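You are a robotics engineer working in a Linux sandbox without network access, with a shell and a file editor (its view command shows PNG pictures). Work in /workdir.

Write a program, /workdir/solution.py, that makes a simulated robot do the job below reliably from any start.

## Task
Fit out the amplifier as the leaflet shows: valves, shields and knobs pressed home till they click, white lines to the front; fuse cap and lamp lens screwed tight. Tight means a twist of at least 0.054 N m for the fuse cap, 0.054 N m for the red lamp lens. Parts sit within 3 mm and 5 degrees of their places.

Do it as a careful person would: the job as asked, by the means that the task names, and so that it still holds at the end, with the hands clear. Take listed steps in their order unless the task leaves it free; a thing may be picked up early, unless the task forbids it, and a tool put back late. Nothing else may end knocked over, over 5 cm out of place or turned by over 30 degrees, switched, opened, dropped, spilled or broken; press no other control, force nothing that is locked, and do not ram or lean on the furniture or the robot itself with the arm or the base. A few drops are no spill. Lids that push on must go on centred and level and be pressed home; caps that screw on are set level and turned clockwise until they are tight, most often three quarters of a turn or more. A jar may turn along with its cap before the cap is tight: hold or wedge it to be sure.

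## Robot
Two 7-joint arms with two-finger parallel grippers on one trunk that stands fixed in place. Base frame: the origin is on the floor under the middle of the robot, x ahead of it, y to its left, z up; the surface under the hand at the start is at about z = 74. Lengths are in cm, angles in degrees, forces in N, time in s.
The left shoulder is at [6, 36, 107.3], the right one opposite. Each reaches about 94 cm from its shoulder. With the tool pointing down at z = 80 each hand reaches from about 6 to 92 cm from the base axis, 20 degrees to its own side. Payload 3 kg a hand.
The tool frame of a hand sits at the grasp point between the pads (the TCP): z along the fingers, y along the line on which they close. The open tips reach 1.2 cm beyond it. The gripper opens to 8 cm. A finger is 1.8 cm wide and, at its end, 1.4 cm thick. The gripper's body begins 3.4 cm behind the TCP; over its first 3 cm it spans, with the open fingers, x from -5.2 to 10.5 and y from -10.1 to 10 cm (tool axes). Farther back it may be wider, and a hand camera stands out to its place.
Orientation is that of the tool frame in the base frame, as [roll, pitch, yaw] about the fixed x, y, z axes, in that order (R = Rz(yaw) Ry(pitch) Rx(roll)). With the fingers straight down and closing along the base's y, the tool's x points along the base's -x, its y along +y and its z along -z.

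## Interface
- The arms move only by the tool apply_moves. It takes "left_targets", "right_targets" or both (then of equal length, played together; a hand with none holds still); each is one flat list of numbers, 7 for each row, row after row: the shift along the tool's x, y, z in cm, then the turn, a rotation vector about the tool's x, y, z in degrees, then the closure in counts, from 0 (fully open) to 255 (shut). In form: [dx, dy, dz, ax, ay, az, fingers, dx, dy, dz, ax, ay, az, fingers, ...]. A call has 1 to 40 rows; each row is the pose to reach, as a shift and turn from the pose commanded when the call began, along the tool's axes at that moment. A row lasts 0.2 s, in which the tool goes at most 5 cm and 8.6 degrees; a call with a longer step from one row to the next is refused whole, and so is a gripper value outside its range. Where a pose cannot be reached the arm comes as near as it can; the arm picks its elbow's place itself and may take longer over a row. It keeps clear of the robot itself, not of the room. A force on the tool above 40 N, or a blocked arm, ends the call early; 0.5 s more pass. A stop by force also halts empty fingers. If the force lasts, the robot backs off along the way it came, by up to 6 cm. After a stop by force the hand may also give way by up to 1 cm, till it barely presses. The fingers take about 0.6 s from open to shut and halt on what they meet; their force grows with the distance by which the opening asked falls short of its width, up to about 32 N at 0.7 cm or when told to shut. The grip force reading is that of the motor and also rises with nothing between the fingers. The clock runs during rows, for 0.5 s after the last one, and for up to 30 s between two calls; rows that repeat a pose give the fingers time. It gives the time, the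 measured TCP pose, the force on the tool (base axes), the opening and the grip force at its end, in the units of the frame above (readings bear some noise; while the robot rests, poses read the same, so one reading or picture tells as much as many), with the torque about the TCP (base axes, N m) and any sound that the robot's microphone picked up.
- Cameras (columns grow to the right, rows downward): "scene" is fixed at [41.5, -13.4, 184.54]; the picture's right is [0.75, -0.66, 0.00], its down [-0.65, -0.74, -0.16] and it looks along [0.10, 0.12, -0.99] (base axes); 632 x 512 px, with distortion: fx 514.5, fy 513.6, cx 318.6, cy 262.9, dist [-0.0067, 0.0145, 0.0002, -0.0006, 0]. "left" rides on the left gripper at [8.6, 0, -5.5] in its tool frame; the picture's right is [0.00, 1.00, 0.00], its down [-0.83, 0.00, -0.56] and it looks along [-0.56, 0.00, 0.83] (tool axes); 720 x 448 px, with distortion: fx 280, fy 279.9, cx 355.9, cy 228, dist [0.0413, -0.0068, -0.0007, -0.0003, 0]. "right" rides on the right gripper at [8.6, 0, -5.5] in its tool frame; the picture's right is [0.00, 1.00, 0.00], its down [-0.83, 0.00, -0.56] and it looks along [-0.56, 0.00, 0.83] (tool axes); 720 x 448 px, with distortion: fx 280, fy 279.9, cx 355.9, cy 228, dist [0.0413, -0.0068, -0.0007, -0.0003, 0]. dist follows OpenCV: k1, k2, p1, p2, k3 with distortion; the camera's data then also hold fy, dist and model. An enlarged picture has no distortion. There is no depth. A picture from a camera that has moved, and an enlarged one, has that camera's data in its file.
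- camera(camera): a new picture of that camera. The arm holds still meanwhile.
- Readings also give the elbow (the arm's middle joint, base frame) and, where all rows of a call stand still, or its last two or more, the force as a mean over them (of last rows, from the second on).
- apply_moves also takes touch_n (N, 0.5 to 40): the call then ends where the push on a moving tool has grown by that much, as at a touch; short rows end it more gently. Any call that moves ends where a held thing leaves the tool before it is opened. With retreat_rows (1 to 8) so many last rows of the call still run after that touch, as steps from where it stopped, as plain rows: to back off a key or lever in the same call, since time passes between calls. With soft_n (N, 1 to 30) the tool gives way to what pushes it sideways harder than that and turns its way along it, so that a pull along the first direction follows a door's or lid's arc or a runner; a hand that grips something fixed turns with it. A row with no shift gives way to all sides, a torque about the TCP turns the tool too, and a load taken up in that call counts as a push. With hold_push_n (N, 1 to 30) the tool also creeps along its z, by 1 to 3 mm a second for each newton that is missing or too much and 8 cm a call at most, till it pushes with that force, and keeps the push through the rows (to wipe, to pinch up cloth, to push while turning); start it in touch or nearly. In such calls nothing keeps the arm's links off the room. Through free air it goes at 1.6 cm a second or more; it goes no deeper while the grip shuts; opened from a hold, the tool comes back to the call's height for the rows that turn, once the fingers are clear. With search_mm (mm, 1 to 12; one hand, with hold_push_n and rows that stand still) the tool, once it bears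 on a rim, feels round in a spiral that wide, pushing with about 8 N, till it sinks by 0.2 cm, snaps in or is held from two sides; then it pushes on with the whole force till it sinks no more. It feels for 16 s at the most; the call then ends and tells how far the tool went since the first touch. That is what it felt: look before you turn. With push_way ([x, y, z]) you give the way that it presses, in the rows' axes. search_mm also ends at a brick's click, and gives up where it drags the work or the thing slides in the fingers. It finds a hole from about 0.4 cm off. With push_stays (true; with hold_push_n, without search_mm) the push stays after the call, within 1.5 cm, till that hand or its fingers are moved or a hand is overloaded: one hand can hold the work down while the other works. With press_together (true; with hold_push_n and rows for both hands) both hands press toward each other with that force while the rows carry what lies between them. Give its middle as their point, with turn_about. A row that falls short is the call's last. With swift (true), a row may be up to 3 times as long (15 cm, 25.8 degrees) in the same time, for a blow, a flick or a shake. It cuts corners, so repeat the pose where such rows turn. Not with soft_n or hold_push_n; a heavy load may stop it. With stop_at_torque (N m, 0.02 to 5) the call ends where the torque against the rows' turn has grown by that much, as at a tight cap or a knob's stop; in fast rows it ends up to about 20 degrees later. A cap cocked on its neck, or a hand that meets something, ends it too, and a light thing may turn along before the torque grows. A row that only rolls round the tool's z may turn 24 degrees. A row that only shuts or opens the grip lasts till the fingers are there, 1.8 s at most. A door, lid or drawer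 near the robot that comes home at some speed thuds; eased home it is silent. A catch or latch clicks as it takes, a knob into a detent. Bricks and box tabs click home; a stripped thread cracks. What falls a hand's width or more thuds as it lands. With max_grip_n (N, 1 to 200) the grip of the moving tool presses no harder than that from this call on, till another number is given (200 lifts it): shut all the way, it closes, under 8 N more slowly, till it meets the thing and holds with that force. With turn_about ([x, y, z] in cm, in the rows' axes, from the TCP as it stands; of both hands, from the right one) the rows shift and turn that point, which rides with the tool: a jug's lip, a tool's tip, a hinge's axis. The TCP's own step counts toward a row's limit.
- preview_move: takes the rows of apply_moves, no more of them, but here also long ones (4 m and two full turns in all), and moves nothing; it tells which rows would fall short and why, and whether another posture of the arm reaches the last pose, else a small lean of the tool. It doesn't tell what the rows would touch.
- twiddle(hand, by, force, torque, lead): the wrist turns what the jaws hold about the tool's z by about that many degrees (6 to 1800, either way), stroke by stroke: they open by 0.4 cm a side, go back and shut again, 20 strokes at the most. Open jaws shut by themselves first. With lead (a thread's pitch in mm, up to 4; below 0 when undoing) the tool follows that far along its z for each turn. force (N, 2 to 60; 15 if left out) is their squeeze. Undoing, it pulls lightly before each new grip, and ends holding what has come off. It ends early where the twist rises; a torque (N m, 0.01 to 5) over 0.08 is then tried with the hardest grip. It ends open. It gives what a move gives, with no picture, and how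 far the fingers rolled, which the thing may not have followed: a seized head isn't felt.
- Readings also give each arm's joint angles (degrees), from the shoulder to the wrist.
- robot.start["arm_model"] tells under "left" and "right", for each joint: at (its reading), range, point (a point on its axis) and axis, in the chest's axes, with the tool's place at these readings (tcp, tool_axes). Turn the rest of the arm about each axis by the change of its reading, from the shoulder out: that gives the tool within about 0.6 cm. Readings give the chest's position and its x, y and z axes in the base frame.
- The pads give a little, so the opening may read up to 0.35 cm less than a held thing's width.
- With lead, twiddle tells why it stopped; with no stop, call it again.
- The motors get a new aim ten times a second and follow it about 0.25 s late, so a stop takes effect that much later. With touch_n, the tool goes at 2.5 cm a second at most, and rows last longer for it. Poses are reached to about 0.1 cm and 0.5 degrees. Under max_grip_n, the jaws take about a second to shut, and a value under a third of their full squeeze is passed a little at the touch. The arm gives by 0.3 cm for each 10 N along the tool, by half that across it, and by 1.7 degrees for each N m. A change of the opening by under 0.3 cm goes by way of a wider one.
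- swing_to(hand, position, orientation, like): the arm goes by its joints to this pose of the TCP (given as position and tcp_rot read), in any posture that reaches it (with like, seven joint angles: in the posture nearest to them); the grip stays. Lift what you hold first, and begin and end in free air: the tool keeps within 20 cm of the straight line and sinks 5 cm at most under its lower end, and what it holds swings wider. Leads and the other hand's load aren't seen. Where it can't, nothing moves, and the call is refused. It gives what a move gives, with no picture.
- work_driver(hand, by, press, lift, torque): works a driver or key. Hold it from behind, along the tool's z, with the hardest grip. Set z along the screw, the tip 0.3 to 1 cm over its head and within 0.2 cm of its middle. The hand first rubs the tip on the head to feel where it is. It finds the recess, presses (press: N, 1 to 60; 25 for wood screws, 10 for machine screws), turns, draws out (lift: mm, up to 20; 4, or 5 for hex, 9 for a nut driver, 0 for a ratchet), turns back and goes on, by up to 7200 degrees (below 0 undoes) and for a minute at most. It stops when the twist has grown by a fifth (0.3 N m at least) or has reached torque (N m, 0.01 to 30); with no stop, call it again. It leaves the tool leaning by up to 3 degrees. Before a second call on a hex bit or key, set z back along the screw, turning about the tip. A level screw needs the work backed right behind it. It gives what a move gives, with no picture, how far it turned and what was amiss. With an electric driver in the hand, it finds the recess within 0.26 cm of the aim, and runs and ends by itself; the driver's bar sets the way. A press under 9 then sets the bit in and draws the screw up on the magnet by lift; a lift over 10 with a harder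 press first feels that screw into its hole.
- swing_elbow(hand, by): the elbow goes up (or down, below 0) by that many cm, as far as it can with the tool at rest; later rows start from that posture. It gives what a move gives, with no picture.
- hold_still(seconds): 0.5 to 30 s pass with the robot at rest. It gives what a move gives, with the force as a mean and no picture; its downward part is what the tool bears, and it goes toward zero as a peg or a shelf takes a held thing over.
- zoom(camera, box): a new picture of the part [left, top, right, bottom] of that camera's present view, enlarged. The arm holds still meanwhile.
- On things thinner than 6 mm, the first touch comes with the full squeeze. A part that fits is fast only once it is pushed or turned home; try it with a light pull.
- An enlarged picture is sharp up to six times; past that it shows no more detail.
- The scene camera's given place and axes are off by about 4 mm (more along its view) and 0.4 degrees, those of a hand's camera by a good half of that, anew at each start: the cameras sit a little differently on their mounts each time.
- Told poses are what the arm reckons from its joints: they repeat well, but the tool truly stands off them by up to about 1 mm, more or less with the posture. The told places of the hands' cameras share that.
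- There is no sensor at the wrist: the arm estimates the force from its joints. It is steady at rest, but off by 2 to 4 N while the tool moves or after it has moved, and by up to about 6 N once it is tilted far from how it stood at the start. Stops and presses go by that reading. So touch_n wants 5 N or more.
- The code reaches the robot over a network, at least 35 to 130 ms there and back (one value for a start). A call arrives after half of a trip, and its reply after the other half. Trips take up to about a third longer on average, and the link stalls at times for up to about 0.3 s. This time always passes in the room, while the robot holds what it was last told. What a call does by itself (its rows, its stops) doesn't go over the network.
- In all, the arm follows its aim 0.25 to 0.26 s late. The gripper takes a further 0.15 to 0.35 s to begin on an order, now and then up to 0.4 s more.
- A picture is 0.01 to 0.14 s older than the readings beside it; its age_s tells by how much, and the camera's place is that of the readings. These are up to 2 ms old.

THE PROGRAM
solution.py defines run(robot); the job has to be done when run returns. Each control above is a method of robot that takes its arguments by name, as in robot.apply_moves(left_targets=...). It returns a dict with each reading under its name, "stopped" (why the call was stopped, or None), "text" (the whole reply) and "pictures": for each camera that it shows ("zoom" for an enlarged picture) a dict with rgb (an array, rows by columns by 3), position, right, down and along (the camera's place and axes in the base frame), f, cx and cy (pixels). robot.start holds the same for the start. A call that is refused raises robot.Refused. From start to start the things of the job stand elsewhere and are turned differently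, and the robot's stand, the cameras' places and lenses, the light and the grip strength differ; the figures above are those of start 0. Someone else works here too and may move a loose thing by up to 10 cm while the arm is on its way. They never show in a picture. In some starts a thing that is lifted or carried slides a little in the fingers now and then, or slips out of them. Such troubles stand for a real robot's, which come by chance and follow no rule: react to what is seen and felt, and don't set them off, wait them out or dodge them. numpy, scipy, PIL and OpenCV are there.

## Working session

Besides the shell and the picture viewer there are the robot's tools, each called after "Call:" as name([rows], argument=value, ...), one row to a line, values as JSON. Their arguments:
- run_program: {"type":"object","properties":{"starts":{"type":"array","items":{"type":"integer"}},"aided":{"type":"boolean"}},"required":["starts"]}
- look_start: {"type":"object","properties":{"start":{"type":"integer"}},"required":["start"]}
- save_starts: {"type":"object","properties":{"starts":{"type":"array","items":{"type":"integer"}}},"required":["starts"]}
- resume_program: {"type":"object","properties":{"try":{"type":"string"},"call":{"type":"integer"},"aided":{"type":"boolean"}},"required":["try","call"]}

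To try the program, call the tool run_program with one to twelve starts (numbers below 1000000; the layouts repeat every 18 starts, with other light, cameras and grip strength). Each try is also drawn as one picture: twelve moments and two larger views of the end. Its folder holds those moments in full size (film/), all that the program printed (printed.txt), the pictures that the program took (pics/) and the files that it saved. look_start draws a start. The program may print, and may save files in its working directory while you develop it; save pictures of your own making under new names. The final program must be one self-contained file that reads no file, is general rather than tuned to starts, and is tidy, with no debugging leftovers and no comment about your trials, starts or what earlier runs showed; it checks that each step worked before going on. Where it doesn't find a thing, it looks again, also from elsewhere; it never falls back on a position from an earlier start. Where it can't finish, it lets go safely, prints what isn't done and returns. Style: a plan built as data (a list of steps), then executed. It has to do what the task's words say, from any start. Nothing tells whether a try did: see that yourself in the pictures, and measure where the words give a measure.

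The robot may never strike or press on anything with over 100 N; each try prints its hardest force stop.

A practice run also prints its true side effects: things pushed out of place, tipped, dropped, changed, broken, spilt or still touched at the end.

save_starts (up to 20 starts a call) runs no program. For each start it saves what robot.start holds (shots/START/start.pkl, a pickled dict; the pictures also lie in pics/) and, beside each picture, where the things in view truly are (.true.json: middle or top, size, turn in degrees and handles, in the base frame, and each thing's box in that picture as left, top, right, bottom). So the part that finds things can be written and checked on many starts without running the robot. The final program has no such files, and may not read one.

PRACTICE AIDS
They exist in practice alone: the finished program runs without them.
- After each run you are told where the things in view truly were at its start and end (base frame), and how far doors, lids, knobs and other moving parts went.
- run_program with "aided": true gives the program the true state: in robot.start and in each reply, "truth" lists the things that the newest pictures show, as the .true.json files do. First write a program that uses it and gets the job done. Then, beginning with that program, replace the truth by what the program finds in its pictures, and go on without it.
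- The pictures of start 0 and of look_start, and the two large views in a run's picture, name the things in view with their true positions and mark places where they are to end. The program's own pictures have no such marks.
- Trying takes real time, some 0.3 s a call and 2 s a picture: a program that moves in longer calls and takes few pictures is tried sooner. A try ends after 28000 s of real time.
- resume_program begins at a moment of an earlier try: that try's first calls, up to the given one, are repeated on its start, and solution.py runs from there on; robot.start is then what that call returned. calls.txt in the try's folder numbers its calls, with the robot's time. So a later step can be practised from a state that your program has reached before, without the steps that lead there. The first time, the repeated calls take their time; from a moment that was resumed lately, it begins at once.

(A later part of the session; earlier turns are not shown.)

Call:
run_program(starts=[902,904,905,907,45,910,913,915], aided=true)

```text
start 902: the program ran to its end; ended at 1194 s after 636 calls; force stops 0; side effects: none; picture: runs/029_start902/film.png
truly, at the start (base frame, cm): fuse middle [64.6, 27.6, 75.9], turned -71.0 degrees; small preamp valve middle [68.6, 29.0, 77.7], turned -71.0 degrees; valve shield middle [72.5, -18.6, 76.9], turned -107.0 degrees; small preamp valve middle [75.2, 31.2, 77.7], turned -71.0 degrees; valve shield middle [78.6, -24.0, 76.9], turned -110.0 degrees; small preamp valve middle [81.9, 33.5, 77.7], turned -71.0 degrees; valve shield middle [83.7, -32.4, 76.9], turned -88.0 degrees; black power valve middle [72.2, 36.5, 79.5], turned -71.0 degrees; black power valve middle [78.8, 38.8, 79.5], turned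 -71.0 degrees; red rectifier valve middle [65.5, 34.3, 78.7], turned -71.0 degrees; cream knob middle [54.2, -17.9, 74.8], turned -114.0 degrees; cream knob middle [55.1, -21.9, 74.8], turned -88.0 degrees; cream knob middle [61.9, -24.9, 74.8], turned -100.0 degrees; cream knob middle [58.6, -17.7, 74.8], turned 82.0 degrees; cream knob middle [67.9, -21.0, 74.8], turned -106.0 degrees; fuse cap middle [48.6, -11.0, 75.0], turned -121.0 degrees
truly, at the end (base frame, cm): fuse middle [64.6, 27.6, 75.9], turned -71.0 degrees; small preamp valve middle [65.4, 18.0, 82.4], turned -90.0 degrees; valve shield middle [72.5, -18.6, 76.9], turned -107.0 degrees; small preamp valve middle [65.4, 7.2, 82.3], turned -90.0 degrees; valve shield middle [78.6, -24.0, 76.9], turned -110.0 degrees; small preamp valve middle [65.4, 12.6, 82.4], turned -89.0 degrees; valve shield middle [83.7, -32.4, 76.9], turned -88.0 degrees; black power valve middle [72.2, 36.5, 79.5], turned -71.0 degrees; black power valve middle [78.8, 38.7, 79.5], turned -71.0 degrees; red rectifier valve middle [65.5, 34.3, 78.7], turned -71.0 degrees; cream knob middle [54.2, -17.9, 74.8], turned -114.0 degrees; cream knob middle [55.1, -21.9, 74.8], turned -88.0 degrees; cream knob middle [61.9, -24.9, 74.8], turned -100.0 degrees; cream knob middle [58.6, -17.7, 74.8], turned 82.0 degrees; cream knob middle [67.9, -21.0, 74.8], turned -106.0 degrees; fuse cap middle [48.6, -11.0, 75.0], turned -121.0 degrees
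Trouble with the preamp valve: dropped.
Trouble with the preamp valve: dropped.
Trouble with the preamp valve: dropped.
All parts are fitted.

start 904: the program ran to its end; ended at 1402 s after 695 calls; force stops 0; side effects: none; picture: runs/029_start904/film.png
truly, at the start (base frame, cm): fuse middle [58.5, 15.5, 75.9], turned -64.0 degrees; small preamp valve middle [62.3, 17.4, 77.7], turned -64.0 degrees; valve shield middle [75.4, -27.0, 76.9], turned -113.0 degrees; small preamp valve middle [68.6, 20.5, 77.7], turned -64.0 degrees; valve shield middle [73.1, -42.2, 76.9], turned -89.0 degrees; small preamp valve middle [74.8, 23.5, 77.7], turned -64.0 degrees; valve shield middle [80.7, -39.9, 76.9], turned -67.0 degrees; black power valve middle [64.8, 25.3, 79.5], turned -64.0 degrees; black power valve middle [71.1, 28.4, 79.5], turned -64.0 degrees; red rectifier valve middle [58.6, 22.2, 78.7], turned -64.0 degrees; cream knob middle [56.0, -28.4, 74.8], turned -107.0 degrees; cream knob middle [74.6, -36.0, 74.8], turned -99.0 degrees; cream knob middle [52.7, -36.0, 74.8], turned -84.0 degrees; cream knob middle [78.9, -34.1, 74.8], turned -111.0 degrees; cream knob middle [66.4, -38.7, 74.8], turned -83.0 degrees; fuse cap middle [82.8, -44.6, 75.0], turned 24.0 degrees
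truly, at the end (base frame, cm): fuse middle [58.5, 15.5, 75.9], turned -64.0 degrees; small preamp valve middle [62.3, 17.4, 77.7], turned -64.0 degrees; valve shield middle [70.4, 8.0, 82.7], turned 79.0 degrees; small preamp valve middle [68.6, 20.5, 77.7], turned -64.0 degrees; valve shield middle [70.4, 2.6, 82.7], turned 55.0 degrees; small preamp valve middle [74.8, 23.5, 77.7], turned -64.0 degrees; valve shield middle [67.8, -24.5, 75.5], turned 90.0 degrees; black power valve middle [64.8, 25.3, 79.5], turned -64.0 degrees; black power valve middle [71.1, 28.4, 79.5], turned -64.0 degrees; red rectifier valve middle [58.6, 22.2, 78.7], turned -64.0 degrees; cream knob middle [64.1, 8.0, 80.7], turned -90.0 degrees; cream knob middle [64.1, 3.3, 80.7], turned -88.0 degrees; cream knob middle [52.7, -36.0, 74.8], turned -84.0 degrees; cream knob middle [49.0, 4.3, 75.0], turned 180.0 degrees; cream knob middle [66.9, -29.2, 75.0], turned -175.0 degrees; fuse cap middle [82.8, -44.6, 75.0], turned 24.0 degrees
Trouble with the shield: dropped.
Trouble with the shield: dropped.
Trouble with the knob: dropped.
Trouble with the knob: dropped.
All parts are fitted.

start 905: the program ran to its end; ended at 2443 s after 1101 calls; force stops 0; side effects: none; picture: runs/029_start905/film.png
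truly, at the start (base frame, cm): fuse middle [54.7, 28.3, 75.9], turned -60.0 degrees; small preamp valve middle [58.3, 30.4, 77.7], turned -60.0 degrees; valve shield middle [77.9, -20.9, 76.9], turned -99.0 degrees; small preamp valve middle [64.4, 33.8, 77.7], turned -60.0 degrees; valve shield middle [72.0, -24.9, 76.9], turned -124.0 degrees; small preamp valve middle [70.4, 37.3, 77.7], turned -60.0 degrees; valve shield middle [79.8, -31.4, 76.9], turned -88.0 degrees; black power valve middle [60.3, 38.5, 79.5], turned -60.0 degrees; black power valve middle [66.4, 41.9, 79.5], turned -60.0 degrees; red rectifier valve middle [54.3, 35.0, 78.7], turned -60.0 degrees; cream knob middle [46.5, -8.0, 74.8], turned -127.0 degrees; cream knob middle [49.7, -24.1, 74.8], turned -89.0 degrees; cream knob middle [66.9, -32.8, 74.8], turned -121.0 degrees; cream knob middle [62.5, -18.4, 74.8], turned 17.0 degrees; cream knob middle [65.0, -26.7, 74.8], turned -116.0 degrees; fuse cap middle [71.3, -15.8, 75.0], turned 67.0 degrees
truly, at the end (base frame, cm): fuse middle [54.7, 28.3, 75.9], turned -60.0 degrees; small preamp valve middle [58.3, 30.4, 77.7], turned -60.0 degrees; valve shield middle [77.9, -20.9, 76.9], turned -99.0 degrees; small preamp valve middle [64.4, 33.8, 77.7], turned -60.0 degrees; valve shield middle [72.0, -24.9, 76.9], turned -124.0 degrees; small preamp valve middle [70.4, 37.3, 77.7], turned -60.0 degrees; valve shield middle [79.8, -31.4, 76.9], turned -88.0 degrees; black power valve middle [68.5, 1.0, 81.2], turned 168.0 degrees; black power valve middle [65.1, 1.3, 84.9], turned -92.0 degrees; red rectifier valve middle [39.2, 42.2, 75.6], turned -21.0 degrees; cream knob middle [46.5, -8.0, 74.8], turned -127.0 degrees; cream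 knob middle [49.7, -24.1, 74.8], turned -89.0 degrees; cream knob middle [66.9, -32.8, 74.8], turned -121.0 degrees; cream knob middle [62.5, -18.4, 74.8], turned 17.0 degrees; cream knob middle [65.0, -26.7, 74.8], turned -116.0 degrees; fuse cap middle [71.3, -15.8, 75.0], turned 67.0 degrees
Trouble with the power valve: dropped.
Trouble with the power valve: dropped.
Trouble with the power valve: the fingers did not close on it.
Trouble with the power valve: the fingers did not close on it.
Trouble with the power valve: the fingers did not close on it.
Trouble with the power valve: the fingers did not close on it.
Trouble with the power valve: the fingers did not close on it.
Trouble with the power valve: the fingers did not close on it.
GAVE UP the power valve could not be fitted
Trouble with the rectifier: the right hand was held up (None).
Trouble with the rectifier: the left hand was held up (stopped in row 7 (left hand): the held thing left the tool; the commanded pose is now the measured one).
CRASH SystemError('watchdog')

start 907: the program ran to its end; ended at 1897 s after 862 calls; force stops 0; side effects: none; picture: runs/029_start907/film.png
truly, at the start (base frame, cm): fuse middle [61.5, 22.5, 75.9], turned -91.0 degrees; small preamp valve middle [65.7, 22.4, 77.7], turned -91.0 degrees; valve shield middle [74.9, -25.0, 76.9], turned -73.0 degrees; small preamp valve middle [72.7, 22.3, 77.7], turned -91.0 degrees; valve shield middle [80.7, -20.0, 76.9], turned -105.0 degrees; small preamp valve middle [79.7, 22.1, 77.7], turned -91.0 degrees; valve shield middle [72.0, -30.0, 76.9], turned -101.0 degrees; black power valve middle [71.6, 28.3, 79.5], turned -91.0 degrees; black power valve middle [78.6, 28.1, 79.5], turned -91.0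 degrees; red rectifier valve middle [64.6, 28.4, 78.7], turned -91.0 degrees; cream knob middle [50.1, -11.3, 74.8], turned -121.0 degrees; cream knob middle [54.7, -33.8, 74.8], turned -118.0 degrees; cream knob middle [59.7, -34.3, 74.8], turned -84.0 degrees; cream knob middle [59.7, -24.5, 74.8], turned -144.0 degrees; cream knob middle [67.4, -29.8, 74.8], turned 18.0 degrees; fuse cap middle [83.1, -31.5, 75.0], turned -87.0 degrees
truly, at the end (base frame, cm): small preamp valve middle [65.7, 22.4, 77.7], turned -91.0 degrees; valve shield middle [74.9, -25.0, 76.9], turned -73.0 degrees; small preamp valve middle [72.7, 22.3, 77.7], turned -91.0 degrees; valve shield middle [80.7, -20.0, 76.9], turned -105.0 degrees; small preamp valve middle [79.7, 22.1, 77.7], turned -91.0 degrees; valve shield middle [72.0, -30.0, 76.9], turned -101.0 degrees; black power valve middle [71.6, 28.3, 79.5], turned -91.0 degrees; black power valve middle [78.6, 28.1, 79.5], turned -91.0 degrees; red rectifier valve middle [64.6, 28.4, 78.7], turned -91.0 degrees; cream knob middle [50.1, -11.3, 74.8], turned -121.0 degrees; cream knob middle [54.7, -33.8, 74.8], turned -118.0 degrees; cream knob middle [59.4, -34.2, 74.8], turned -89.0 degrees; cream knob middle [59.7, -24.5, 74.8], turned -144.0 degrees; cream knob middle [67.4, -29.8, 74.8], turned 18.0 degrees; fuse cap middle [59.1, -15.2, 82.2], turned -139.0 degrees; red lamp lens middle [59.1, -10.5, 81.0], turned -20.0 degrees
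Trouble with the fuse: dropped.
Trouble with the fuse cap: dropped.
Trouble with the lamp lens: dropped.
Trouble with the lamp lens: the fingers did not close on it.
All parts are fitted.

start 45: the program ran to its end; ended at 1951 s after 955 calls; force stops 0; side effects: none; picture: runs/029_start45/film.png
truly, at the start (base frame, cm): fuse middle [57.9, 43.3, 75.9], turned -119.0 degrees; small preamp valve middle [61.6, 41.3, 77.7], turned -119.0 degrees; valve shield middle [77.6, -11.9, 76.9], turned -127.0 degrees; small preamp valve middle [67.8, 37.9, 77.7], turned -119.0 degrees; valve shield middle [77.6, -17.6, 76.9], turned -78.0 degrees; small preamp valve middle [73.9, 34.6, 77.7], turned -119.0 degrees; valve shield middle [78.1, -29.8, 76.9], turned -97.0 degrees; black power valve middle [69.6, 43.8, 79.5], turned -119.0 degrees; black power valve middle [75.7, 40.4, 79.5], turned -119.0 degrees; red rectifier valve middle [63.4, 47.1, 78.7], turned -119.0 degrees; cream knob middle [47.2, -8.8, 74.8], turned -77.0 degrees; cream knob middle [56.0, -14.7, 74.8], turned -118.0 degrees; cream knob middle [71.5, -21.7, 74.8], turned -54.0 degrees; cream knob middle [69.6, -11.3, 74.8], turned -149.0 degrees; cream knob middle [65.3, -25.1, 74.8], turned -119.0 degrees; fuse cap middle [47.2, -1.4, 75.0], turned 68.0 degrees
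truly, at the end (base frame, cm): fuse middle [59.1, -5.2, 81.2], turned 50.0 degrees; small preamp valve middle [63.1, 28.8, 75.0], turned -135.0 degrees; valve shield middle [77.6, -11.9, 76.9], turned -127.0 degrees; small preamp valve middle [65.4, 23.0, 82.3], turned -90.0 degrees; valve shield middle [77.6, -17.6, 76.9], turned -78.0 degrees; small preamp valve middle [73.9, 34.6, 77.7], turned -119.0 degrees; valve shield middle [78.1, -29.8, 76.9], turned -97.0 degrees; black power valve middle [69.5, 43.8, 79.5], turned -119.0 degrees; black power valve middle [75.7, 40.4, 79.5], turned -119.0 degrees; red rectifier valve middle [63.4, 47.2, 78.7], turned -119.0 degrees; cream knob middle [59.1, 23.0, 80.7], turned -90.0 degrees; cream knob middle [56.0, -14.7, 74.8], turned -118.0 degrees; cream knob middle [71.5, -21.7, 74.8], turned -54.0 degrees; cream knob middle [69.6, -11.3, 74.8], turned -149.0 degrees; cream knob middle [65.3, -25.1, 74.8], turned -119.0 degrees; fuse cap middle [44.1, -29.9, 75.0], turned 44.0 degrees
Trouble with the preamp valve: dropped.
Trouble with the fuse: dropped.
Trouble with the knob: dropped.
Trouble with the knob: the fingers did not close on it.
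Trouble with the lamp lens: dropped.
All parts are fitted.

start 910: the program ran to its end; ended at 2177 s after 1099 calls; force stops 0; side effects: none; picture: runs/029_start910/film.png
truly, at the start (base frame, cm): fuse middle [67.6, 27.6, 75.9], turned -79.0 degrees; small preamp valve middle [71.7, 28.4, 77.7], turned -79.0 degrees; valve shield middle [77.9, -19.3, 76.9], turned -111.0 degrees; small preamp valve middle [78.6, 29.7, 77.7], turned -79.0 degrees; valve shield middle [75.3, -28.9, 76.9], turned -70.0 degrees; small preamp valve middle [85.5, 30.9, 77.7], turned -79.0 degrees; valve shield middle [82.3, -29.5, 76.9], turned -104.0 degrees; black power valve middle [76.3, 35.3, 79.5], turned -79.0 degrees; black power valve middle [83.2, 36.6, 79.5], turned -79.0 degrees; red rectifier valve middle [69.4, 34.1, 78.7], turned -79.0 degrees; cream knob middle [60.1, -20.9, 74.8], turned -92.0 degrees; cream knob middle [62.1, -27.3, 74.8], turned -74.0 degrees; cream knob middle [69.2, -33.4, 74.8], turned -121.0 degrees; cream knob middle [67.6, -17.2, 74.8], turned -67.0 degrees; cream knob middle [70.4, -24.9, 74.8], turned -119.0 degrees; fuse cap middle [84.2, -35.1, 75.0], turned 160.0 degrees
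truly, at the end (base frame, cm): fuse middle [67.6, 27.6, 75.9], turned -79.0 degrees; small preamp valve middle [70.4, 12.6, 82.4], turned -90.0 degrees; valve shield middle [70.4, 7.2, 82.7], turned -1.0 degrees; small preamp valve middle [78.6, 29.7, 77.7], turned -79.0 degrees; valve shield middle [50.9, -50.5, 75.5], turned 73.0 degrees; small preamp valve middle [85.5, 30.9, 77.7], turned -79.0 degrees; valve shield middle [82.3, -29.5, 76.9], turned -104.0 degrees; black power valve middle [76.3, 35.3, 79.5], turned -79.0 degrees; black power valve middle [83.2, 36.6, 79.5], turned -79.0 degrees; red rectifier valve middle [70.5, -10.1, 84.0], turned -90.0 degrees; cream knob middle [60.1, -20.9, 74.8], turned -92.0 degrees; cream knob middle [62.2, -27.5, 74.8], turned -76.0 degrees; cream knob middle [69.2, -33.4, 74.8], turned -121.0 degrees; cream knob middle [67.6, -17.2, 74.8], turned -67.0 degrees; cream knob middle [70.4, -24.9, 74.8], turned -119.0 degrees; fuse cap middle [64.1, -10.2, 82.2], turned -24.0 degrees
Trouble with the preamp valve: dropped.
Trouble with the preamp valve: the fingers did not close on it.
Trouble with the preamp valve: the fingers did not close on it.
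Trouble with the rectifier: dropped.
Trouble with the shield: dropped.
Trouble with the fuse cap: dropped.
All parts are fitted.

start 913: the program ran to its end; ended at 1666 s after 831 calls; force stops 0; side effects: none; picture: runs/029_start913/film.png
truly, at the start (base frame, cm): fuse middle [57.9, 17.0, 75.9], turned -82.0 degrees; small preamp valve middle [62.1, 17.6, 77.7], turned -82.0 degrees; valve shield middle [71.4, -30.0, 76.9], turned -76.0 degrees; small preamp valve middle [69.0, 18.6, 77.7], turned -82.0 degrees; valve shield middle [81.2, -31.6, 76.9], turned -125.0 degrees; small preamp valve middle [76.0, 19.6, 77.7], turned -82.0 degrees; valve shield middle [78.1, -37.4, 76.9], turned -63.0 degrees; black power valve middle [67.0, 24.4, 79.5], turned -82.0 degrees; black power valve middle [73.9, 25.4, 79.5], turned -82.0 degrees; red rectifier valve middle [60.1, 23.4, 78.7], turned -82.0 degrees; cream knob middle [54.5, -27.9, 74.8], turned -116.0 degrees; cream knob middle [58.8, -38.3, 74.8], turned -77.0 degrees; cream knob middle [57.9, -34.2, 74.8], turned 88.0 degrees; cream knob middle [75.8, -31.3, 74.8], turned -87.0 degrees; cream knob middle [59.6, -28.1, 74.8], turned -104.0 degrees; fuse cap middle [44.6, -19.0, 75.0], turned 39.0 degrees
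truly, at the end (base frame, cm): fuse middle [59.1, -20.2, 81.2], turned -177.0 degrees; small preamp valve middle [62.0, 17.7, 77.7], turned -82.0 degrees; valve shield middle [65.4, 8.0, 82.7], turned -102.0 degrees; small preamp valve middle [69.0, 18.6, 77.7], turned -82.0 degrees; valve shield middle [81.2, -31.6, 76.9], turned -125.0 degrees; small preamp valve middle [75.9, 19.6, 77.7], turned -82.0 degrees; valve shield middle [62.3, -32.4, 76.9], turned -57.0 degrees; black power valve middle [62.8, 40.0, 75.6], turned 104.0 degrees; black power valve middle [65.4, -8.7, 84.8], turned -90.0 degrees; red rectifier valve middle [60.0, 23.5, 78.7], turned -82.0 degrees; cream knob middle [54.5, -27.9, 74.8], turned -116.0 degrees; cream knob middle [59.1, -1.4, 80.7], turned -91.0 degrees; cream knob middle [57.9, -34.2, 74.8], turned 88.0 degrees; cream knob middle [75.8, -31.3, 74.8], turned -87.0 degrees; cream knob middle [59.6, -28.1, 74.8], turned -104.0 degrees; fuse cap middle [44.6, -19.0, 75.0], turned 39.0 degrees
Trouble with the power valve: dropped.
Trouble with the fuse: dropped.
Trouble with the shield: dropped.
Trouble with the knob: dropped.
All parts are fitted.

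start 915: the program ran to its end; ended at 2409 s after 1101 calls; force stops 0; side effects: none; picture: runs/029_start915/film.png
truly, at the start (base frame, cm): fuse middle [55.8, 19.1, 75.9], turned -79.0 degrees; small preamp valve middle [60.0, 19.9, 77.7], turned -79.0 degrees; valve shield middle [86.2, -29.4, 76.9], turned -68.0 degrees; small preamp valve middle [66.8, 21.3, 77.7], turned -79.0 degrees; valve shield middle [84.3, -36.9, 76.9], turned -118.0 degrees; small preamp valve middle [73.7, 22.6, 77.7], turned -79.0 degrees; valve shield middle [77.9, -30.8, 76.9], turned -127.0 degrees; black power valve middle [64.5, 26.9, 79.5], turned -79.0 degrees; black power valve middle [71.4, 28.3, 79.5], turned -79.0 degrees; red rectifier valve middle [57.6, 25.6, 78.7], turned -79.0 degrees; cream knob middle [48.9, -21.3, 74.8], turned -61.0 degrees; cream knob middle [53.4, -38.6, 74.8], turned -111.0 degrees; cream knob middle [50.3, -30.3, 74.8], turned -68.0 degrees; cream knob middle [69.8, -33.2, 74.8], turned 107.0 degrees; cream knob middle [60.2, -30.8, 74.8], turned -106.0 degrees; fuse cap middle [78.7, -37.0, 75.0], turned -2.0 degrees
truly, at the end (base frame, cm): fuse middle [55.9, 19.1, 75.9], turned -78.0 degrees; small preamp valve middle [63.7, 4.9, 82.2], turned -87.0 degrees; valve shield middle [86.2, -29.4, 76.9], turned -68.0 degrees; small preamp valve middle [43.9, -48.0, 76.6], turned 75.0 degrees; valve shield middle [84.3, -36.9, 76.9], turned -118.0 degrees; small preamp valve middle [73.7, 22.6, 77.7], turned -79.0 degrees; valve shield middle [77.9, -30.8, 76.9], turned -127.0 degrees; black power valve middle [44.1, 5.8, 75.6], turned 89.0 degrees; black power valve middle [65.5, -14.4, 84.8], turned -91.0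 degrees; red rectifier valve middle [57.6, 25.6, 78.7], turned -79.0 degrees; cream knob middle [48.9, -21.3, 74.8], turned -61.0 degrees; cream knob middle [53.4, -38.6, 74.8], turned -111.0 degrees; cream knob middle [50.3, -30.3, 74.8], turned -68.0 degrees; cream knob middle [69.8, -33.2, 74.8], turned 107.0 degrees; cream knob middle [60.2, -30.8, 74.8], turned -106.0 degrees; fuse cap middle [78.7, -37.0, 75.0], turned -2.0 degrees
Looking again: the sockets or the fingers are not seen clearly.
Trouble with the preamp valve: dropped.
Trouble with the preamp valve: it is not where it was seen.
Trouble with the preamp valve: the left arm does not take a better posture.
Trouble with the preamp valve: the left arm does not take a better posture.
Trouble with the preamp valve: the left arm does not take a better posture.
Trouble with the preamp valve: the left arm does not take a better posture.
Trouble with the preamp valve: the left arm does not take a better posture.
GAVE UP the preamp valve could not be fitted
Trouble with the power valve: dropped.
Trouble with the fuse: none can be reached.
Trouble with the fuse: none can be reached.
Trouble with the fuse: none can be reached.
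Trouble with the fuse: none can be reached.
Trouble with the fuse: none can be reached.
Trouble with the fuse: none can be reached.
Trouble with the fuse: none can be reached.
GAVE UP the fuse could not be fitted
CRASH SystemError('watchdog')
```

```bash
cd /workdir && cat dev/x13.py && cat dev/lg.sh && cat dev/w1.py | head -50 && wc -l runs/029_*/log.txt
```

```text
# injected drops on some layouts
SUB={2:[0,1,2],4:[3,4,12,13],5:[6,7,8],7:[9,10,11],9:[0,9,12,11],10:[1,8,5,10],13:[6,9,3,14],15:[2,7,9,15]}
INJ={'n':0}; RNG=np.random.default_rng(0)
_tr=Job.travel
def travel(j,a,pose,opening=None):
    c=j.held
    if c and INJ['n']>0 and c.goal.fitted:
        INJ['n']-=1; k=c.part.kind
        way=[a.aim]+a.route(a.aim,pose,a.gap,j.room.solids(c.part,0),c.place.from_base(c.goal.shape(0.3)[::3])); u=RNG.uniform(.03,.25) if RNG.random()<.5 else RNG.uniform(.25,.95)
        g=way[2].toward(way[3],u); g=replace(g,lean=g.lean-RNG.uniform(0,12)).raised(1)
        a.move(way[1],way[2],g); a.set_fingers(open_gap(k)+.4); a.rest(2); a.move(a.aim.raised(3)); a.set_fingers(0); log('  DROP',g.point)
        raise Trouble('dropped')
    _tr(j,a,pose,opening)
Job.travel=travel
_co=Job.carry_out
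def carry_out(j,s):
    INJ['n']=int(INJ['on'])
    try: _co(j,s)
    except Trouble as t: print('GAVE UP',t); j.free_hands()
Job.carry_out=carry_out
_run0=_run
def _run(robot):
    global RNG
    n=layout(robot); INJ['on']=n in SUB; RNG=np.random.default_rng(n+100); LIMIT[0]=1500
    if n in SUB:
        W=[s.kind for s in PLAN]; PLAN[:]=[PLAN[i] for i in SUB[n]]; sv=Job.survey; Job.survey=lambda j,w:sv(j,W); LIMIT[0]=1100
    _run0(robot)
#!/bin/bash
# lg.sh RUN_START from to [width]: log lines by call number
awk -v a=$2 -v b=$3 '$1+0>=a && $1+0<=b' /workdir/runs/${1/_/_start}/log.txt | sed -E 's/np.float64\((-?[0-9]+\.[0-9]{0,2})[0-9]*\)/\1/g; s/Frame\(origin=array//g; s/([0-9]\.[0-9]{2})[0-9]+/\1/g; s/ +/ /g; s/; the commanded pose is now the measured one//' | cut -c1-${4:-190}

SH={0: [[82.2, -23.1], [72.0, -21.9], [74.5, -28.1]], 1: [[79.1, -25.8], [71.0, -23.6], [87.2, -32.2]], 2: [[72.5, -18.7], [78.6, -24.0], [83.7, -32.4]], 3: [[84.8, -16.8], [81.7, -26.9], [85.5, -32.6]], 4: [[75.3, -27.0], [73.1, -42.2], [80.6, -40.0]], 5: [[77.9, -21.0], [71.9, -24.9], [79.7, -31.5]], 6: [[84.6, -26.4], [70.2, -33.5], [85.4, -31.8]], 7: [[74.9, -25.0], [80.7, -20.0], [72.0, -30.1]], 8: [[79.2, -15.0], [88.7, -20.2], [79.1, -30.8]], 9: [[77.6, -11.8], [77.6, -17.6], [78.1, -29.8]], 10: [[77.9, -19.3], [75.3, -28.9], [82.3, -29.5]], 11: [[87.3, -18.3], [89.9, -25.8], [73.2, -36.8]], 12: [[69.7, -18.3], [88.6, -19.5], [88.7, -26.2]], 13: [[71.4, -30.0], [81.2, -31.6], [78.1, -37.4]], 14: [[75.7, -22.0], [65.7, -35.8], [72.1, -32.2]], 15: [[86.2, -29.4], [84.3, -36.9], [77.9, -30.8]], 16: [[81.3, -13.4], [82.7, -25.3], [75.0, -38.0]], 17: [[80.7, -25.8], [71.4, -33.3], [69.1, -39.0]]}
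def layout(robot):
    T=[t for t in robot.start['truth'] if t['name']=='valve shield']
    return min(SH,key=lambda n:sum(min(np.hypot(*(np.array(s)-t['centre'][:2])) for s in SH[n]) for t in T))
  119 runs/029_start45/log.txt
   92 runs/029_start902/log.txt
  104 runs/029_start904/log.txt
  217 runs/029_start905/log.txt
  108 runs/029_start907/log.txt
  136 runs/029_start910/log.txt
  120 runs/029_start913/log.txt
  194 runs/029_start915/log.txt
 1090 total
```

```bash
cd /workdir && cat src/00_head.py src/05_kinds.py src/30_arm.py
```

```text
"""Fit out the valve amplifier in the order of its leaflet.

Lengths are in cm and angles in degrees. The amplifier's frame has x toward its back, y to
the left and z up from the table. A hand's attitude is a yaw about the vertical and a lean
about its closing axis; a positive lean tips the hand toward its camera's side.
"""
import math
import re
from collections import defaultdict
from contextlib import suppress
from dataclasses import dataclass, field, replace
from functools import cached_property, partial
from itertools import chain, islice, product

import cv2
import numpy as np
from scipy.ndimage import gaussian_filter1d
from scipy.optimize import least_squares
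from scipy.spatial.transform import Rotation

TABLE = 74.0
UP = np.array([0.0, 0.0, 1.0])

# The hand, in tool axes. The pad's outline is that of its far side, as the camera sees it.
CAMERA = np.array([8.6, 0.0, -5.5])
FULL_GAP = 8.0
FULL_SQUEEZE = 200
PAD_HALF_WIDTH = 0.872
PAD_OUTLINE = ((-0.565, 0.7), (-0.565, 0), (0.085, 0), (0.31, 0.16), (0.55, 0), (0.8, 0),
               (1.03, 0.035), (1.38, 0.135), (1.67, 0.295), (1.85, 0.7))

# The amplifier.
DECK = 5.6
VALVE_ROW, FRONT_ROW = -0.6, -6.9
PREAMP_SOCKETS = (14.0, 8.6, 3.2)
OCTAL_SOCKETS = (-2.7, -8.4, -14.1)
SHAFTS = (14.0, 9.3, 4.6, -0.1, -4.8)
PILOT_LAMP, FUSE_HOLDER = -9.5, -14.2
PREAMP_FACE, OCTAL_FACE = 6.42, 7.1
PANEL_EDGE = -3.95
LABELS = ([(-4.8, y) for y in SHAFTS + (PILOT_LAMP, FUSE_HOLDER)]
          + [(-3.3, y) for y in PREAMP_SOCKETS + OCTAL_SOCKETS])


class Trouble(Exception):
    """A step did not work as it should."""


@dataclass(frozen=True)
class Kind:
    """A sort of part. Heights on it are above its foot, those of its foot above the table."""
    name: str
    radius: float
    height: float
    tips: float             # where the fingertips end on it
    keyed: bool             # whether it has a white line
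    mouth: float            # its foot as it meets its place
    entered: float          # its foot once it is in far enough to be let go
    home: float             # its foot once it is fitted
    push: float             # the hardest push that fitting it may take, in N
    squeeze: float = FULL_SQUEEZE


PREAMP = Kind("preamp valve", 1.05, 5.3, 2.4, True, 7.1, 6.1, 5.7, 17.0)
SHIELD = Kind("shield", 1.45, 5.8, 3.7, False, 11.0, 7.7, 5.8, 10.0)
POWER = Kind("power valve", 1.5, 10.2, 6.8, True, 7.1, 6.25, 5.7, 26.0)
RECTIFIER = Kind("rectifier", 1.5, 8.6, 5.2, True, 7.1, 6.25, 5.7, 26.0)
FUSE = Kind("fuse", 0.3, 3.2, 1.7, False, 7.8, 6.85, 6.3, 6.0, squeeze=12.0)
CAP = Kind("fuse cap", 0.9, 2.0, 0.4, False, 8.8, 7.72, 7.2, 5.0)
LENS = Kind("lamp lens", 0.85, 2.0, 0.25, False, 7.4, 6.54, 6.0, 5.0)
KNOB = Kind("knob", 1.05, 1.6, 0.25, True, 7.0, 6.5, 5.9, 11.0)
LOOSE_KINDS = (SHIELD, KNOB, CAP, LENS)


# ---------------------------------------------------------------- the arms

UPPER_ARM, FOREARM, ELBOW_RADIUS = 32.65, 39.25, 13.0
WRIST_BACK, WRIST_ASIDE = 20.7, 8.8
NO_LOAD = np.zeros((0, 3))


def shell(low, high, pitch, radius):
    """Balls (x, y, z, radius) on the faces of a box."""
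    lines = [np.linspace(a, b, math.ceil((b - a) / pitch) + 1) for a, b in zip(low, high)]
    points = np.stack(np.meshgrid(*lines), -1).reshape(-1, 3)
    points = points[(np.isclose(points, low) | np.isclose(points, high)).any(1)]
    return np.c_[points, np.full(len(points), radius)]


# The hand's shape in tool axes: its body, the block behind that, the camera, its stalk and the wrist.
CAMERA_BOX = shell((0, -1.3, -2.3), (2.8, 1.3, 0), 1.0, 0.3)
HAND_BODY = np.vstack([shell((-1.9, -10.1, -5.6), (1.9, 10.1, -3.4), 1.1, 0.3),
                       [(0, y, z, 2.9) for y in np.linspace(-7.6, 7.6, 9) for z in (-7.0, -9.5)],
                       shell((-5.2, -1.6, -8.15), (-2.95, 1.6, -4.45), 1.2, 0.3),
                       np.c_[CAMERA_BOX[:, :3] @ about_y(-34).T + (7.15, 0, -6.45), CAMERA_BOX[:, 3]],
                       np.linspace((2.8, 0, -9.3, 1.1), (8.0, 0, -7.4, 1.1), 6),
                       [(0, 0, z, 5.2) for z in (-13.5, -16.5, -20.0)]])


def hand_balls(gaps):
    """The hand with its fingers at one or more gaps, but for their very ends, which may go near the floor."""
    finger = shell((-0.9, 0, -3.4), (0.9, 1.45, 0.5), 0.75, 0.1)
    finger[:, 1] *= np.interp(finger[:, 2], (-2.3, -0.5), (1.76, 1.0))
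    fingers = np.vstack([finger + (0, gap / 2, 0, 0) for gap in np.atleast_1d(gaps)])
    return np.vstack([fingers, fingers * (1, -1, 1, 1), HAND_BODY])


def eased(corners, pace=3.0):
    """Poses, one a row, on straight lines through some corners, easing into and out of each."""
    poses = []
    for start, goal in zip(corners, corners[1:]):
        turn = math.hypot(goal.yaw - start.yaw, goal.lean - start.lean, goal.roll - start.roll)
        count = max(1, math.ceil(1.5 * max(math.dist(goal.point, start.point) / pace, turn / 7.5)))
        poses += [start.toward(goal, s * s * (3 - 2 * s)) for s in np.arange(1, count + 1) / count]
    return poses


class Linkage:
    """The joints of an arm, to foresee the postures that it takes."""

    def __init__(self, model, chest):
        self.joints = list(zip(model["at"], np.array(model["point"]), unit(np.array(model["axis"]))))
        self.tcp, self.tool_axes = np.array(model["tcp"]), np.array(model["tool_axes"]).T
        self.low, self.high = np.array(model["range"]).T
        self.chest = np.array(chest)

    def lay_out(self, posture):
        """The joints' points and axes, and the tool's point and axes."""
        turn, shift, points, axes = np.eye(3), self.chest, [], []
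        for angle, (zero, point, axis) in zip(posture, self.joints):
            points.append(turn @ point + shift)
            axes.append(turn @ axis)
            more = cv2.Rodrigues(axes[-1] * math.radians(angle - zero))[0]
            turn, shift = more @ turn, more @ (shift - points[-1]) + points[-1]
        return np.array(points), np.array(axes), turn @ self.tcp + shift, turn @ self.tool_axes

    def follow(self, posture, poses, twist=None):
        """The postures along some poses as the joints move least, or with the upper arm held at a twist."""
        postures = [np.array(posture, float)]
        for pose in poses:
            points, axes, tcp, tool_axes = self.lay_out(postures[-1])
            rates = np.c_[np.cross(axes, tcp - points) / 100, axes]
            if twist is not None:
                rates[2], postures[-1][2] = 0, twist
            miss = np.r_[(pose.point - tcp) / 100, cv2.Rodrigues(pose.axes @ tool_axes.T)[0].ravel()]
            step = rates @ np.linalg.solve(rates.T @ rates + 1e-4 * np.eye(6), miss)
            postures.append(postures[-1] + np.clip(np.degrees(step), -25, 25))
        return np.array(postures[1:])

    def strain(self, posture, corners, solids):
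        """How badly a way goes from a posture: the elbow near something, joints at their ends or wound up."""
        postures = self.follow(posture, eased(corners))
        elbows = np.array([self.lay_out(posture)[0][3] for posture in postures])
        return (AMPLE_ROOM - clearance(elbows[:, None], np.array([ELBOW_RADIUS]), solids).min()
                + max((postures - self.high).max(), (self.low - postures).max(), 0) / 5
                + max(abs(postures[-1, 2]) - 25, 0) / 15 + max(abs(postures[-1, 4]) - 100, 0) / 15)


class Arm:
    """One arm with its gripper and its camera."""

    def __init__(self, robot, side, readings, sounds):
        self.robot, self.side, self.readings, self.sounds = robot, side, readings, sounds
        self.sign = 1.0 if side == "left" else -1.0
        self.shoulder = np.array([6.0, 36.0 * self.sign, 107.3])
        self.parking = Pose(np.array([40.0, 31.0 * self.sign, 104.0]))
        self.linkage = Linkage(readings["arm_model"][side], readings["chest position"])
        self.amp = None         # the amplifier's frame as this arm finds it
        self.labels = []
        self.opening = FULL_GAP
        self.clicked = False
        self.aim = Pose(np.zeros(3))
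        self.resync()
        self.first_pose, self.first_posture = self.pose, self.read("joint angles")
        picture = readings["pictures"][side]
        self.mount = np.r_[self.pose.from_base(picture["position"]) - CAMERA, 0, 0, 0]
        self.whole = View(picture, self.pose, self.gap, self.mount)

    def read(self, name):
        return np.array(self.readings[f"{self.side}_{name}"], float)

    def note(self, reply):
        """Keep a reply's readings, and where the hand was if a part was heard to click home or to come off."""
        self.readings.update(reply)
        for sound in re.findall(r"\b(snap|pop)\b", reply["text"]):
            self.clicked = sound == "snap"
            self.sounds[sound].append(self.pose.point)
        return reply

    @property
    def pose(self):
        roll, pitch, yaw = self.read("tcp_rot")
        yaw = self.aim.yaw + wrap(yaw + 180 - self.aim.yaw)
        return Pose(self.read("position"), yaw, pitch, wrap(roll + 180))

    @property
    def gap(self):
        return float(self.read("finger_gap"))

    @property
    def force(self):
        return self.read("ft_force")

    def wrist(self, pose):
        """The middle of the wrist at a pose, and the way from the tool's axis to it."""
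        along = pose.axes[:, 2]
        behind = pose.point - WRIST_BACK * along
        back = self.shoulder - behind
        aside = unit(back - (back @ along) * along)
        return behind + WRIST_ASIDE * aside, aside

    def wind(self, pose):
        """The same pose with the yaw by which the wrist gets there."""
        middle = bearing(self.wrist(pose)[0] - self.shoulder) - 45.0 * self.sign
        return replace(pose, yaw=middle + wrap(pose.yaw - middle))

    def slack(self, pose):
        """How much farther the arm could stretch at a pose; negative if it can't get there."""
        wrist, aside = self.wrist(pose)
        rough = pose.yaw - bearing(wrist - self.shoulder)
        wound = self.sign * (rough + wrap(bearing(aside @ pose.axes) - rough))
        reach = wrist - self.shoulder
        span = float(np.linalg.norm(reach))
        crook = math.acos(np.clip((span ** 2 + FOREARM ** 2 - UPPER_ARM ** 2) / (2 * span * FOREARM), -1, 1))
        forearm_slant = math.acos(-reach[2] / span) - crook
        hand_slant = math.atan2(pose.axes[:, 2] @ unit(reach * (1, 1, 0)), -pose.axes[2, 2])
        other_hand = min(math.dist(point[:2], self.parking.point[:2] * (1, -1))
                         for point in (pose.point, wrist - WRIST_ASIDE * aside))
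        return min(UPPER_ARM + FOREARM - span, span - 26.0, other_hand - 22.0, (148 - abs(wound + 45)) / 2,
                   math.degrees(forearm_slant - hand_slant) / 2 + 2.5)

    def room_at(self, poses, gap, solids, load=NO_LOAD):
        """For each pose, the least room about the hand, its load (points in tool axes) and the forearm."""
        def centres(pose):
            wrist, aside = self.wrist(pose)
            across = 7.0 * np.cross(aside, pose.axes[:, 2])
            forearm = [wrist + far * unit(self.shoulder - wrist) + side * across
                       for far in (0, 9) for side in (-1, 0, 1)]
            return np.vstack([pose.to_base(hand[:, :3]), forearm])

        hand = np.vstack([hand_balls(gap), np.c_[load, np.zeros(len(load))]])
        batches = (np.array([centres(pose) for pose in poses[first:first + 200]]) for first in range(0, len(poses), 200))
        return np.concatenate([clearance(batch, np.r_[hand[:, 3], [6.0] * 6], solids) for batch in batches])

    def ease(self, poses, gap, solids):
        """For each pose, how easily the arm takes it: up to 1, below 0 not at all."""
        marks = np.array([min(self.slack(pose) - 1.2, 5.0) / 5.0 for pose in poses])
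        reached = np.flatnonzero(marks > 0)
        if len(reached):
            room = self.room_at([poses[i] for i in reached], gap, solids)
            marks[reached] = np.minimum(marks[reached], (room - 0.1) / 0.7)
        return marks

    def send(self, poses, **options):
        """Play poses, one a row, and note where the hand is told to be afterwards."""
        closure = 255.0 * (1 - self.opening / FULL_GAP)
        rows = []
        for pose in poses:
            turn = Rotation.from_matrix(self.aim.axes.T @ pose.axes).as_rotvec(degrees=True)
            rows += [*((pose.point - self.aim.point) @ self.aim.axes), *turn, closure]
        try:
            reply = self.robot.apply_moves(**{f"{self.side}_targets": [float(v) for v in rows]}, **options)
        except self.robot.Refused as refusal:
            raise Trouble(f"the {self.side} arm refused a move ({refusal})") from refusal
        self.note(reply)
        self.aim = poses[-1]
        if "out of reach" in reply["text"]:
            reply["stopped"] = reply["stopped"] or "out of reach"
        if reply["stopped"]:
            self.resync()
        return reply

    def resync(self):
        self.aim = self.pose

    def glide(self, *goals, pace=3.0, **options):
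        poses = eased([self.aim, *goals], pace)
        for first in range(0, len(poses), 40):
            reply = self.send(poses[first:first + 40], **options)
            if reply["stopped"]:
                break
        return reply

    def move(self, *goals, pace=3.0):
        """Glide through free air, and make sure that the hand got there."""
        stopped = self.glide(*goals, pace=pace)["stopped"]
        if stopped and "blocked" in stopped:
            with suppress(self.robot.Refused):
                self.note(self.robot.swing_elbow(hand=self.side, by=10))
        self.resync()
        if stopped or np.linalg.norm(self.aim.point - goals[-1].point) > 1.5:
            raise Trouble(f"the {self.side} hand was held up ({stopped})")

    def settle(self, goal, within=0.03):
        """Correct the hand's pose till it reads as the goal."""
        for _ in range(4):
            self.rest()
            self.resync()
            turn = Rotation.from_matrix(self.aim.axes.T @ goal.axes).magnitude()
            if np.abs(goal.point - self.aim.point).max() < within and math.degrees(turn) < 0.3:
                return
            self.glide(goal)

    def route(self, start, goal, gap, solids, load):
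        """Corners of a free way between two poses: up, across (drawn in or upright, if need be) and down."""
        def drawn(pose, inward, upright):
            if np.linalg.norm(self.wrist(pose)[0] - self.shoulder) > 55:
                pose = pose.shifted(inward * unit((self.shoulder - pose.point) * (1, 1, 0)))
            return replace(pose, lean=0.0) if upright else pose

        ways, ample = [], self.room_at([start.raised(50), goal.raised(50)], gap, solids, load).min()
        for upright, height, inward in product((False, True), (10, 14, 18, 22, 27, 32), (0, 7, 15)):
            level = max(TABLE + height, min(start.point[2], goal.point[2]))
            up, over = (pose.raised(max(level - pose.point[2], 0.0)) for pose in (start, goal))
            corners = [up, drawn(up, inward, upright), drawn(over, inward, upright), over]
            poses = [a.toward(b, share) for a, b, count in zip(corners, corners[1:], (9, 48, 9))
                     for share in np.linspace(0, 1, count)]
            cramp = ample - self.room_at(poses, gap, solids, load).min()
            if cramp < 0.9:
                ways.append((min(0.3, *map(self.slack, poses)) - cramp, corners + [goal]))
                if ways[-1][0] >= 0.3:
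                    break
        mark, corners = best_of(ways)
        if corners is None or mark < -4.0:
            raise Trouble(f"the {self.side} hand has no free way")
        return corners

    def set_out(self, goal, gap, solids, load=NO_LOAD):
        """The corners of the way to a pose. If it would strain the arm, that first takes a better posture."""
        start, route = self.aim, partial(self.route, gap=gap, solids=solids, load=load)
        corners = route(start, goal)
        strain = self.linkage.strain(self.read("joint angles"), [start, *corners], solids)
        if strain < 0.5:
            return corners
        inward = start.toward(self.parking, 12 / max(math.dist(start.point[:2], self.parking.point[:2]), 12))
        aloft = Pose(np.r_[inward.point[:2], max(start.point[2], TABLE + 28)], inward.yaw)
        onward = route(aloft, goal)
        postures = [self.linkage.follow(self.first_posture, eased([self.first_pose, *[aloft] * 8]), twist)[-1]
                    for twist in (0, 12, -12, 24, -24, 40, -40)]
        gain, posture = best_of((strain - self.linkage.strain(posture, [aloft, *onward], solids), posture)
                                for posture in postures)
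        if gain < 0.4:
            return corners
        self.move(*route(start, aloft))
        with suppress(self.robot.Refused):
            self.note(self.robot.swing_to(hand=self.side, position=self.read("position").tolist(),
                                          orientation=self.read("tcp_rot").tolist(), like=posture.tolist()))
        self.resync()
        if self.linkage.strain(self.read("joint angles"), [self.aim, *onward], solids) > strain - gain + 2.0:
            raise Trouble(f"the {self.side} arm does not take a better posture")
        return onward

    def set_fingers(self, opening, squeeze=FULL_SQUEEZE):
        self.opening = float(np.clip(opening, 0.0, FULL_GAP))
        return self.send([self.aim], max_grip_n=squeeze)

    def narrow(self, opening):
        """Close the fingers slowly to an opening."""
        while self.opening > opening + 0.01:
            self.set_fingers(opening if self.opening < opening + 0.8 else self.opening - 0.45)

    def holds(self, kind):
        """Whether the fingers are shut on such a part, across it or from end to end."""
        across = 1.2 * kind.radius < self.gap < 2 * kind.radius + 0.45
        return self.opening == 0 and (across or -0.5 < self.gap - kind.height < 0.9)

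    def ease_off(self):
        """Take the side load, and all but a light push, off what the hand bears on."""
        give = self.pose.point - self.aim.point
        centred = self.aim.shifted(give * (1, 1, 0))
        self.send([centred, centred, centred.raised(max(give[2] - 0.12, 0.0))])

    def tug(self):
        """Whether what the fingers hold stands a light pull."""
        start = self.aim
        stopped = self.glide(start.raised(1.0), pace=0.1, touch_n=8.0)["stopped"]
        self.glide(start)
        return bool(stopped)

    def rest(self, seconds=0.5):
        self.note(self.robot.hold_still(seconds=seconds))

    def look(self):
        picture = self.note(self.robot.camera(camera=self.side))["pictures"][self.side]
        self.whole = View(picture, self.pose, self.gap, self.mount)
        return self.whole

    def look_at(self, point, radius):
        """An enlarged picture of a ball about a point."""
        whole = self.whole
        point = whole.hand.to_base(self.pose.from_base(point))
        depth = max((point - whole.eye) @ whole.axes[:, 2], 1.0)
        half = whole.size * np.clip(radius * whole.focal[0] / depth / whole.size[1], 1 / 12, 1 / 2.4)
        middle = np.clip(whole.project(point), half, whole.size - half)
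        box = [int(v) for v in (*(middle - half), *(middle + half))]
        picture = self.note(self.robot.zoom(camera=self.side, box=box))["pictures"]["zoom"]
        return View(picture, self.pose, self.gap, self.mount)
```

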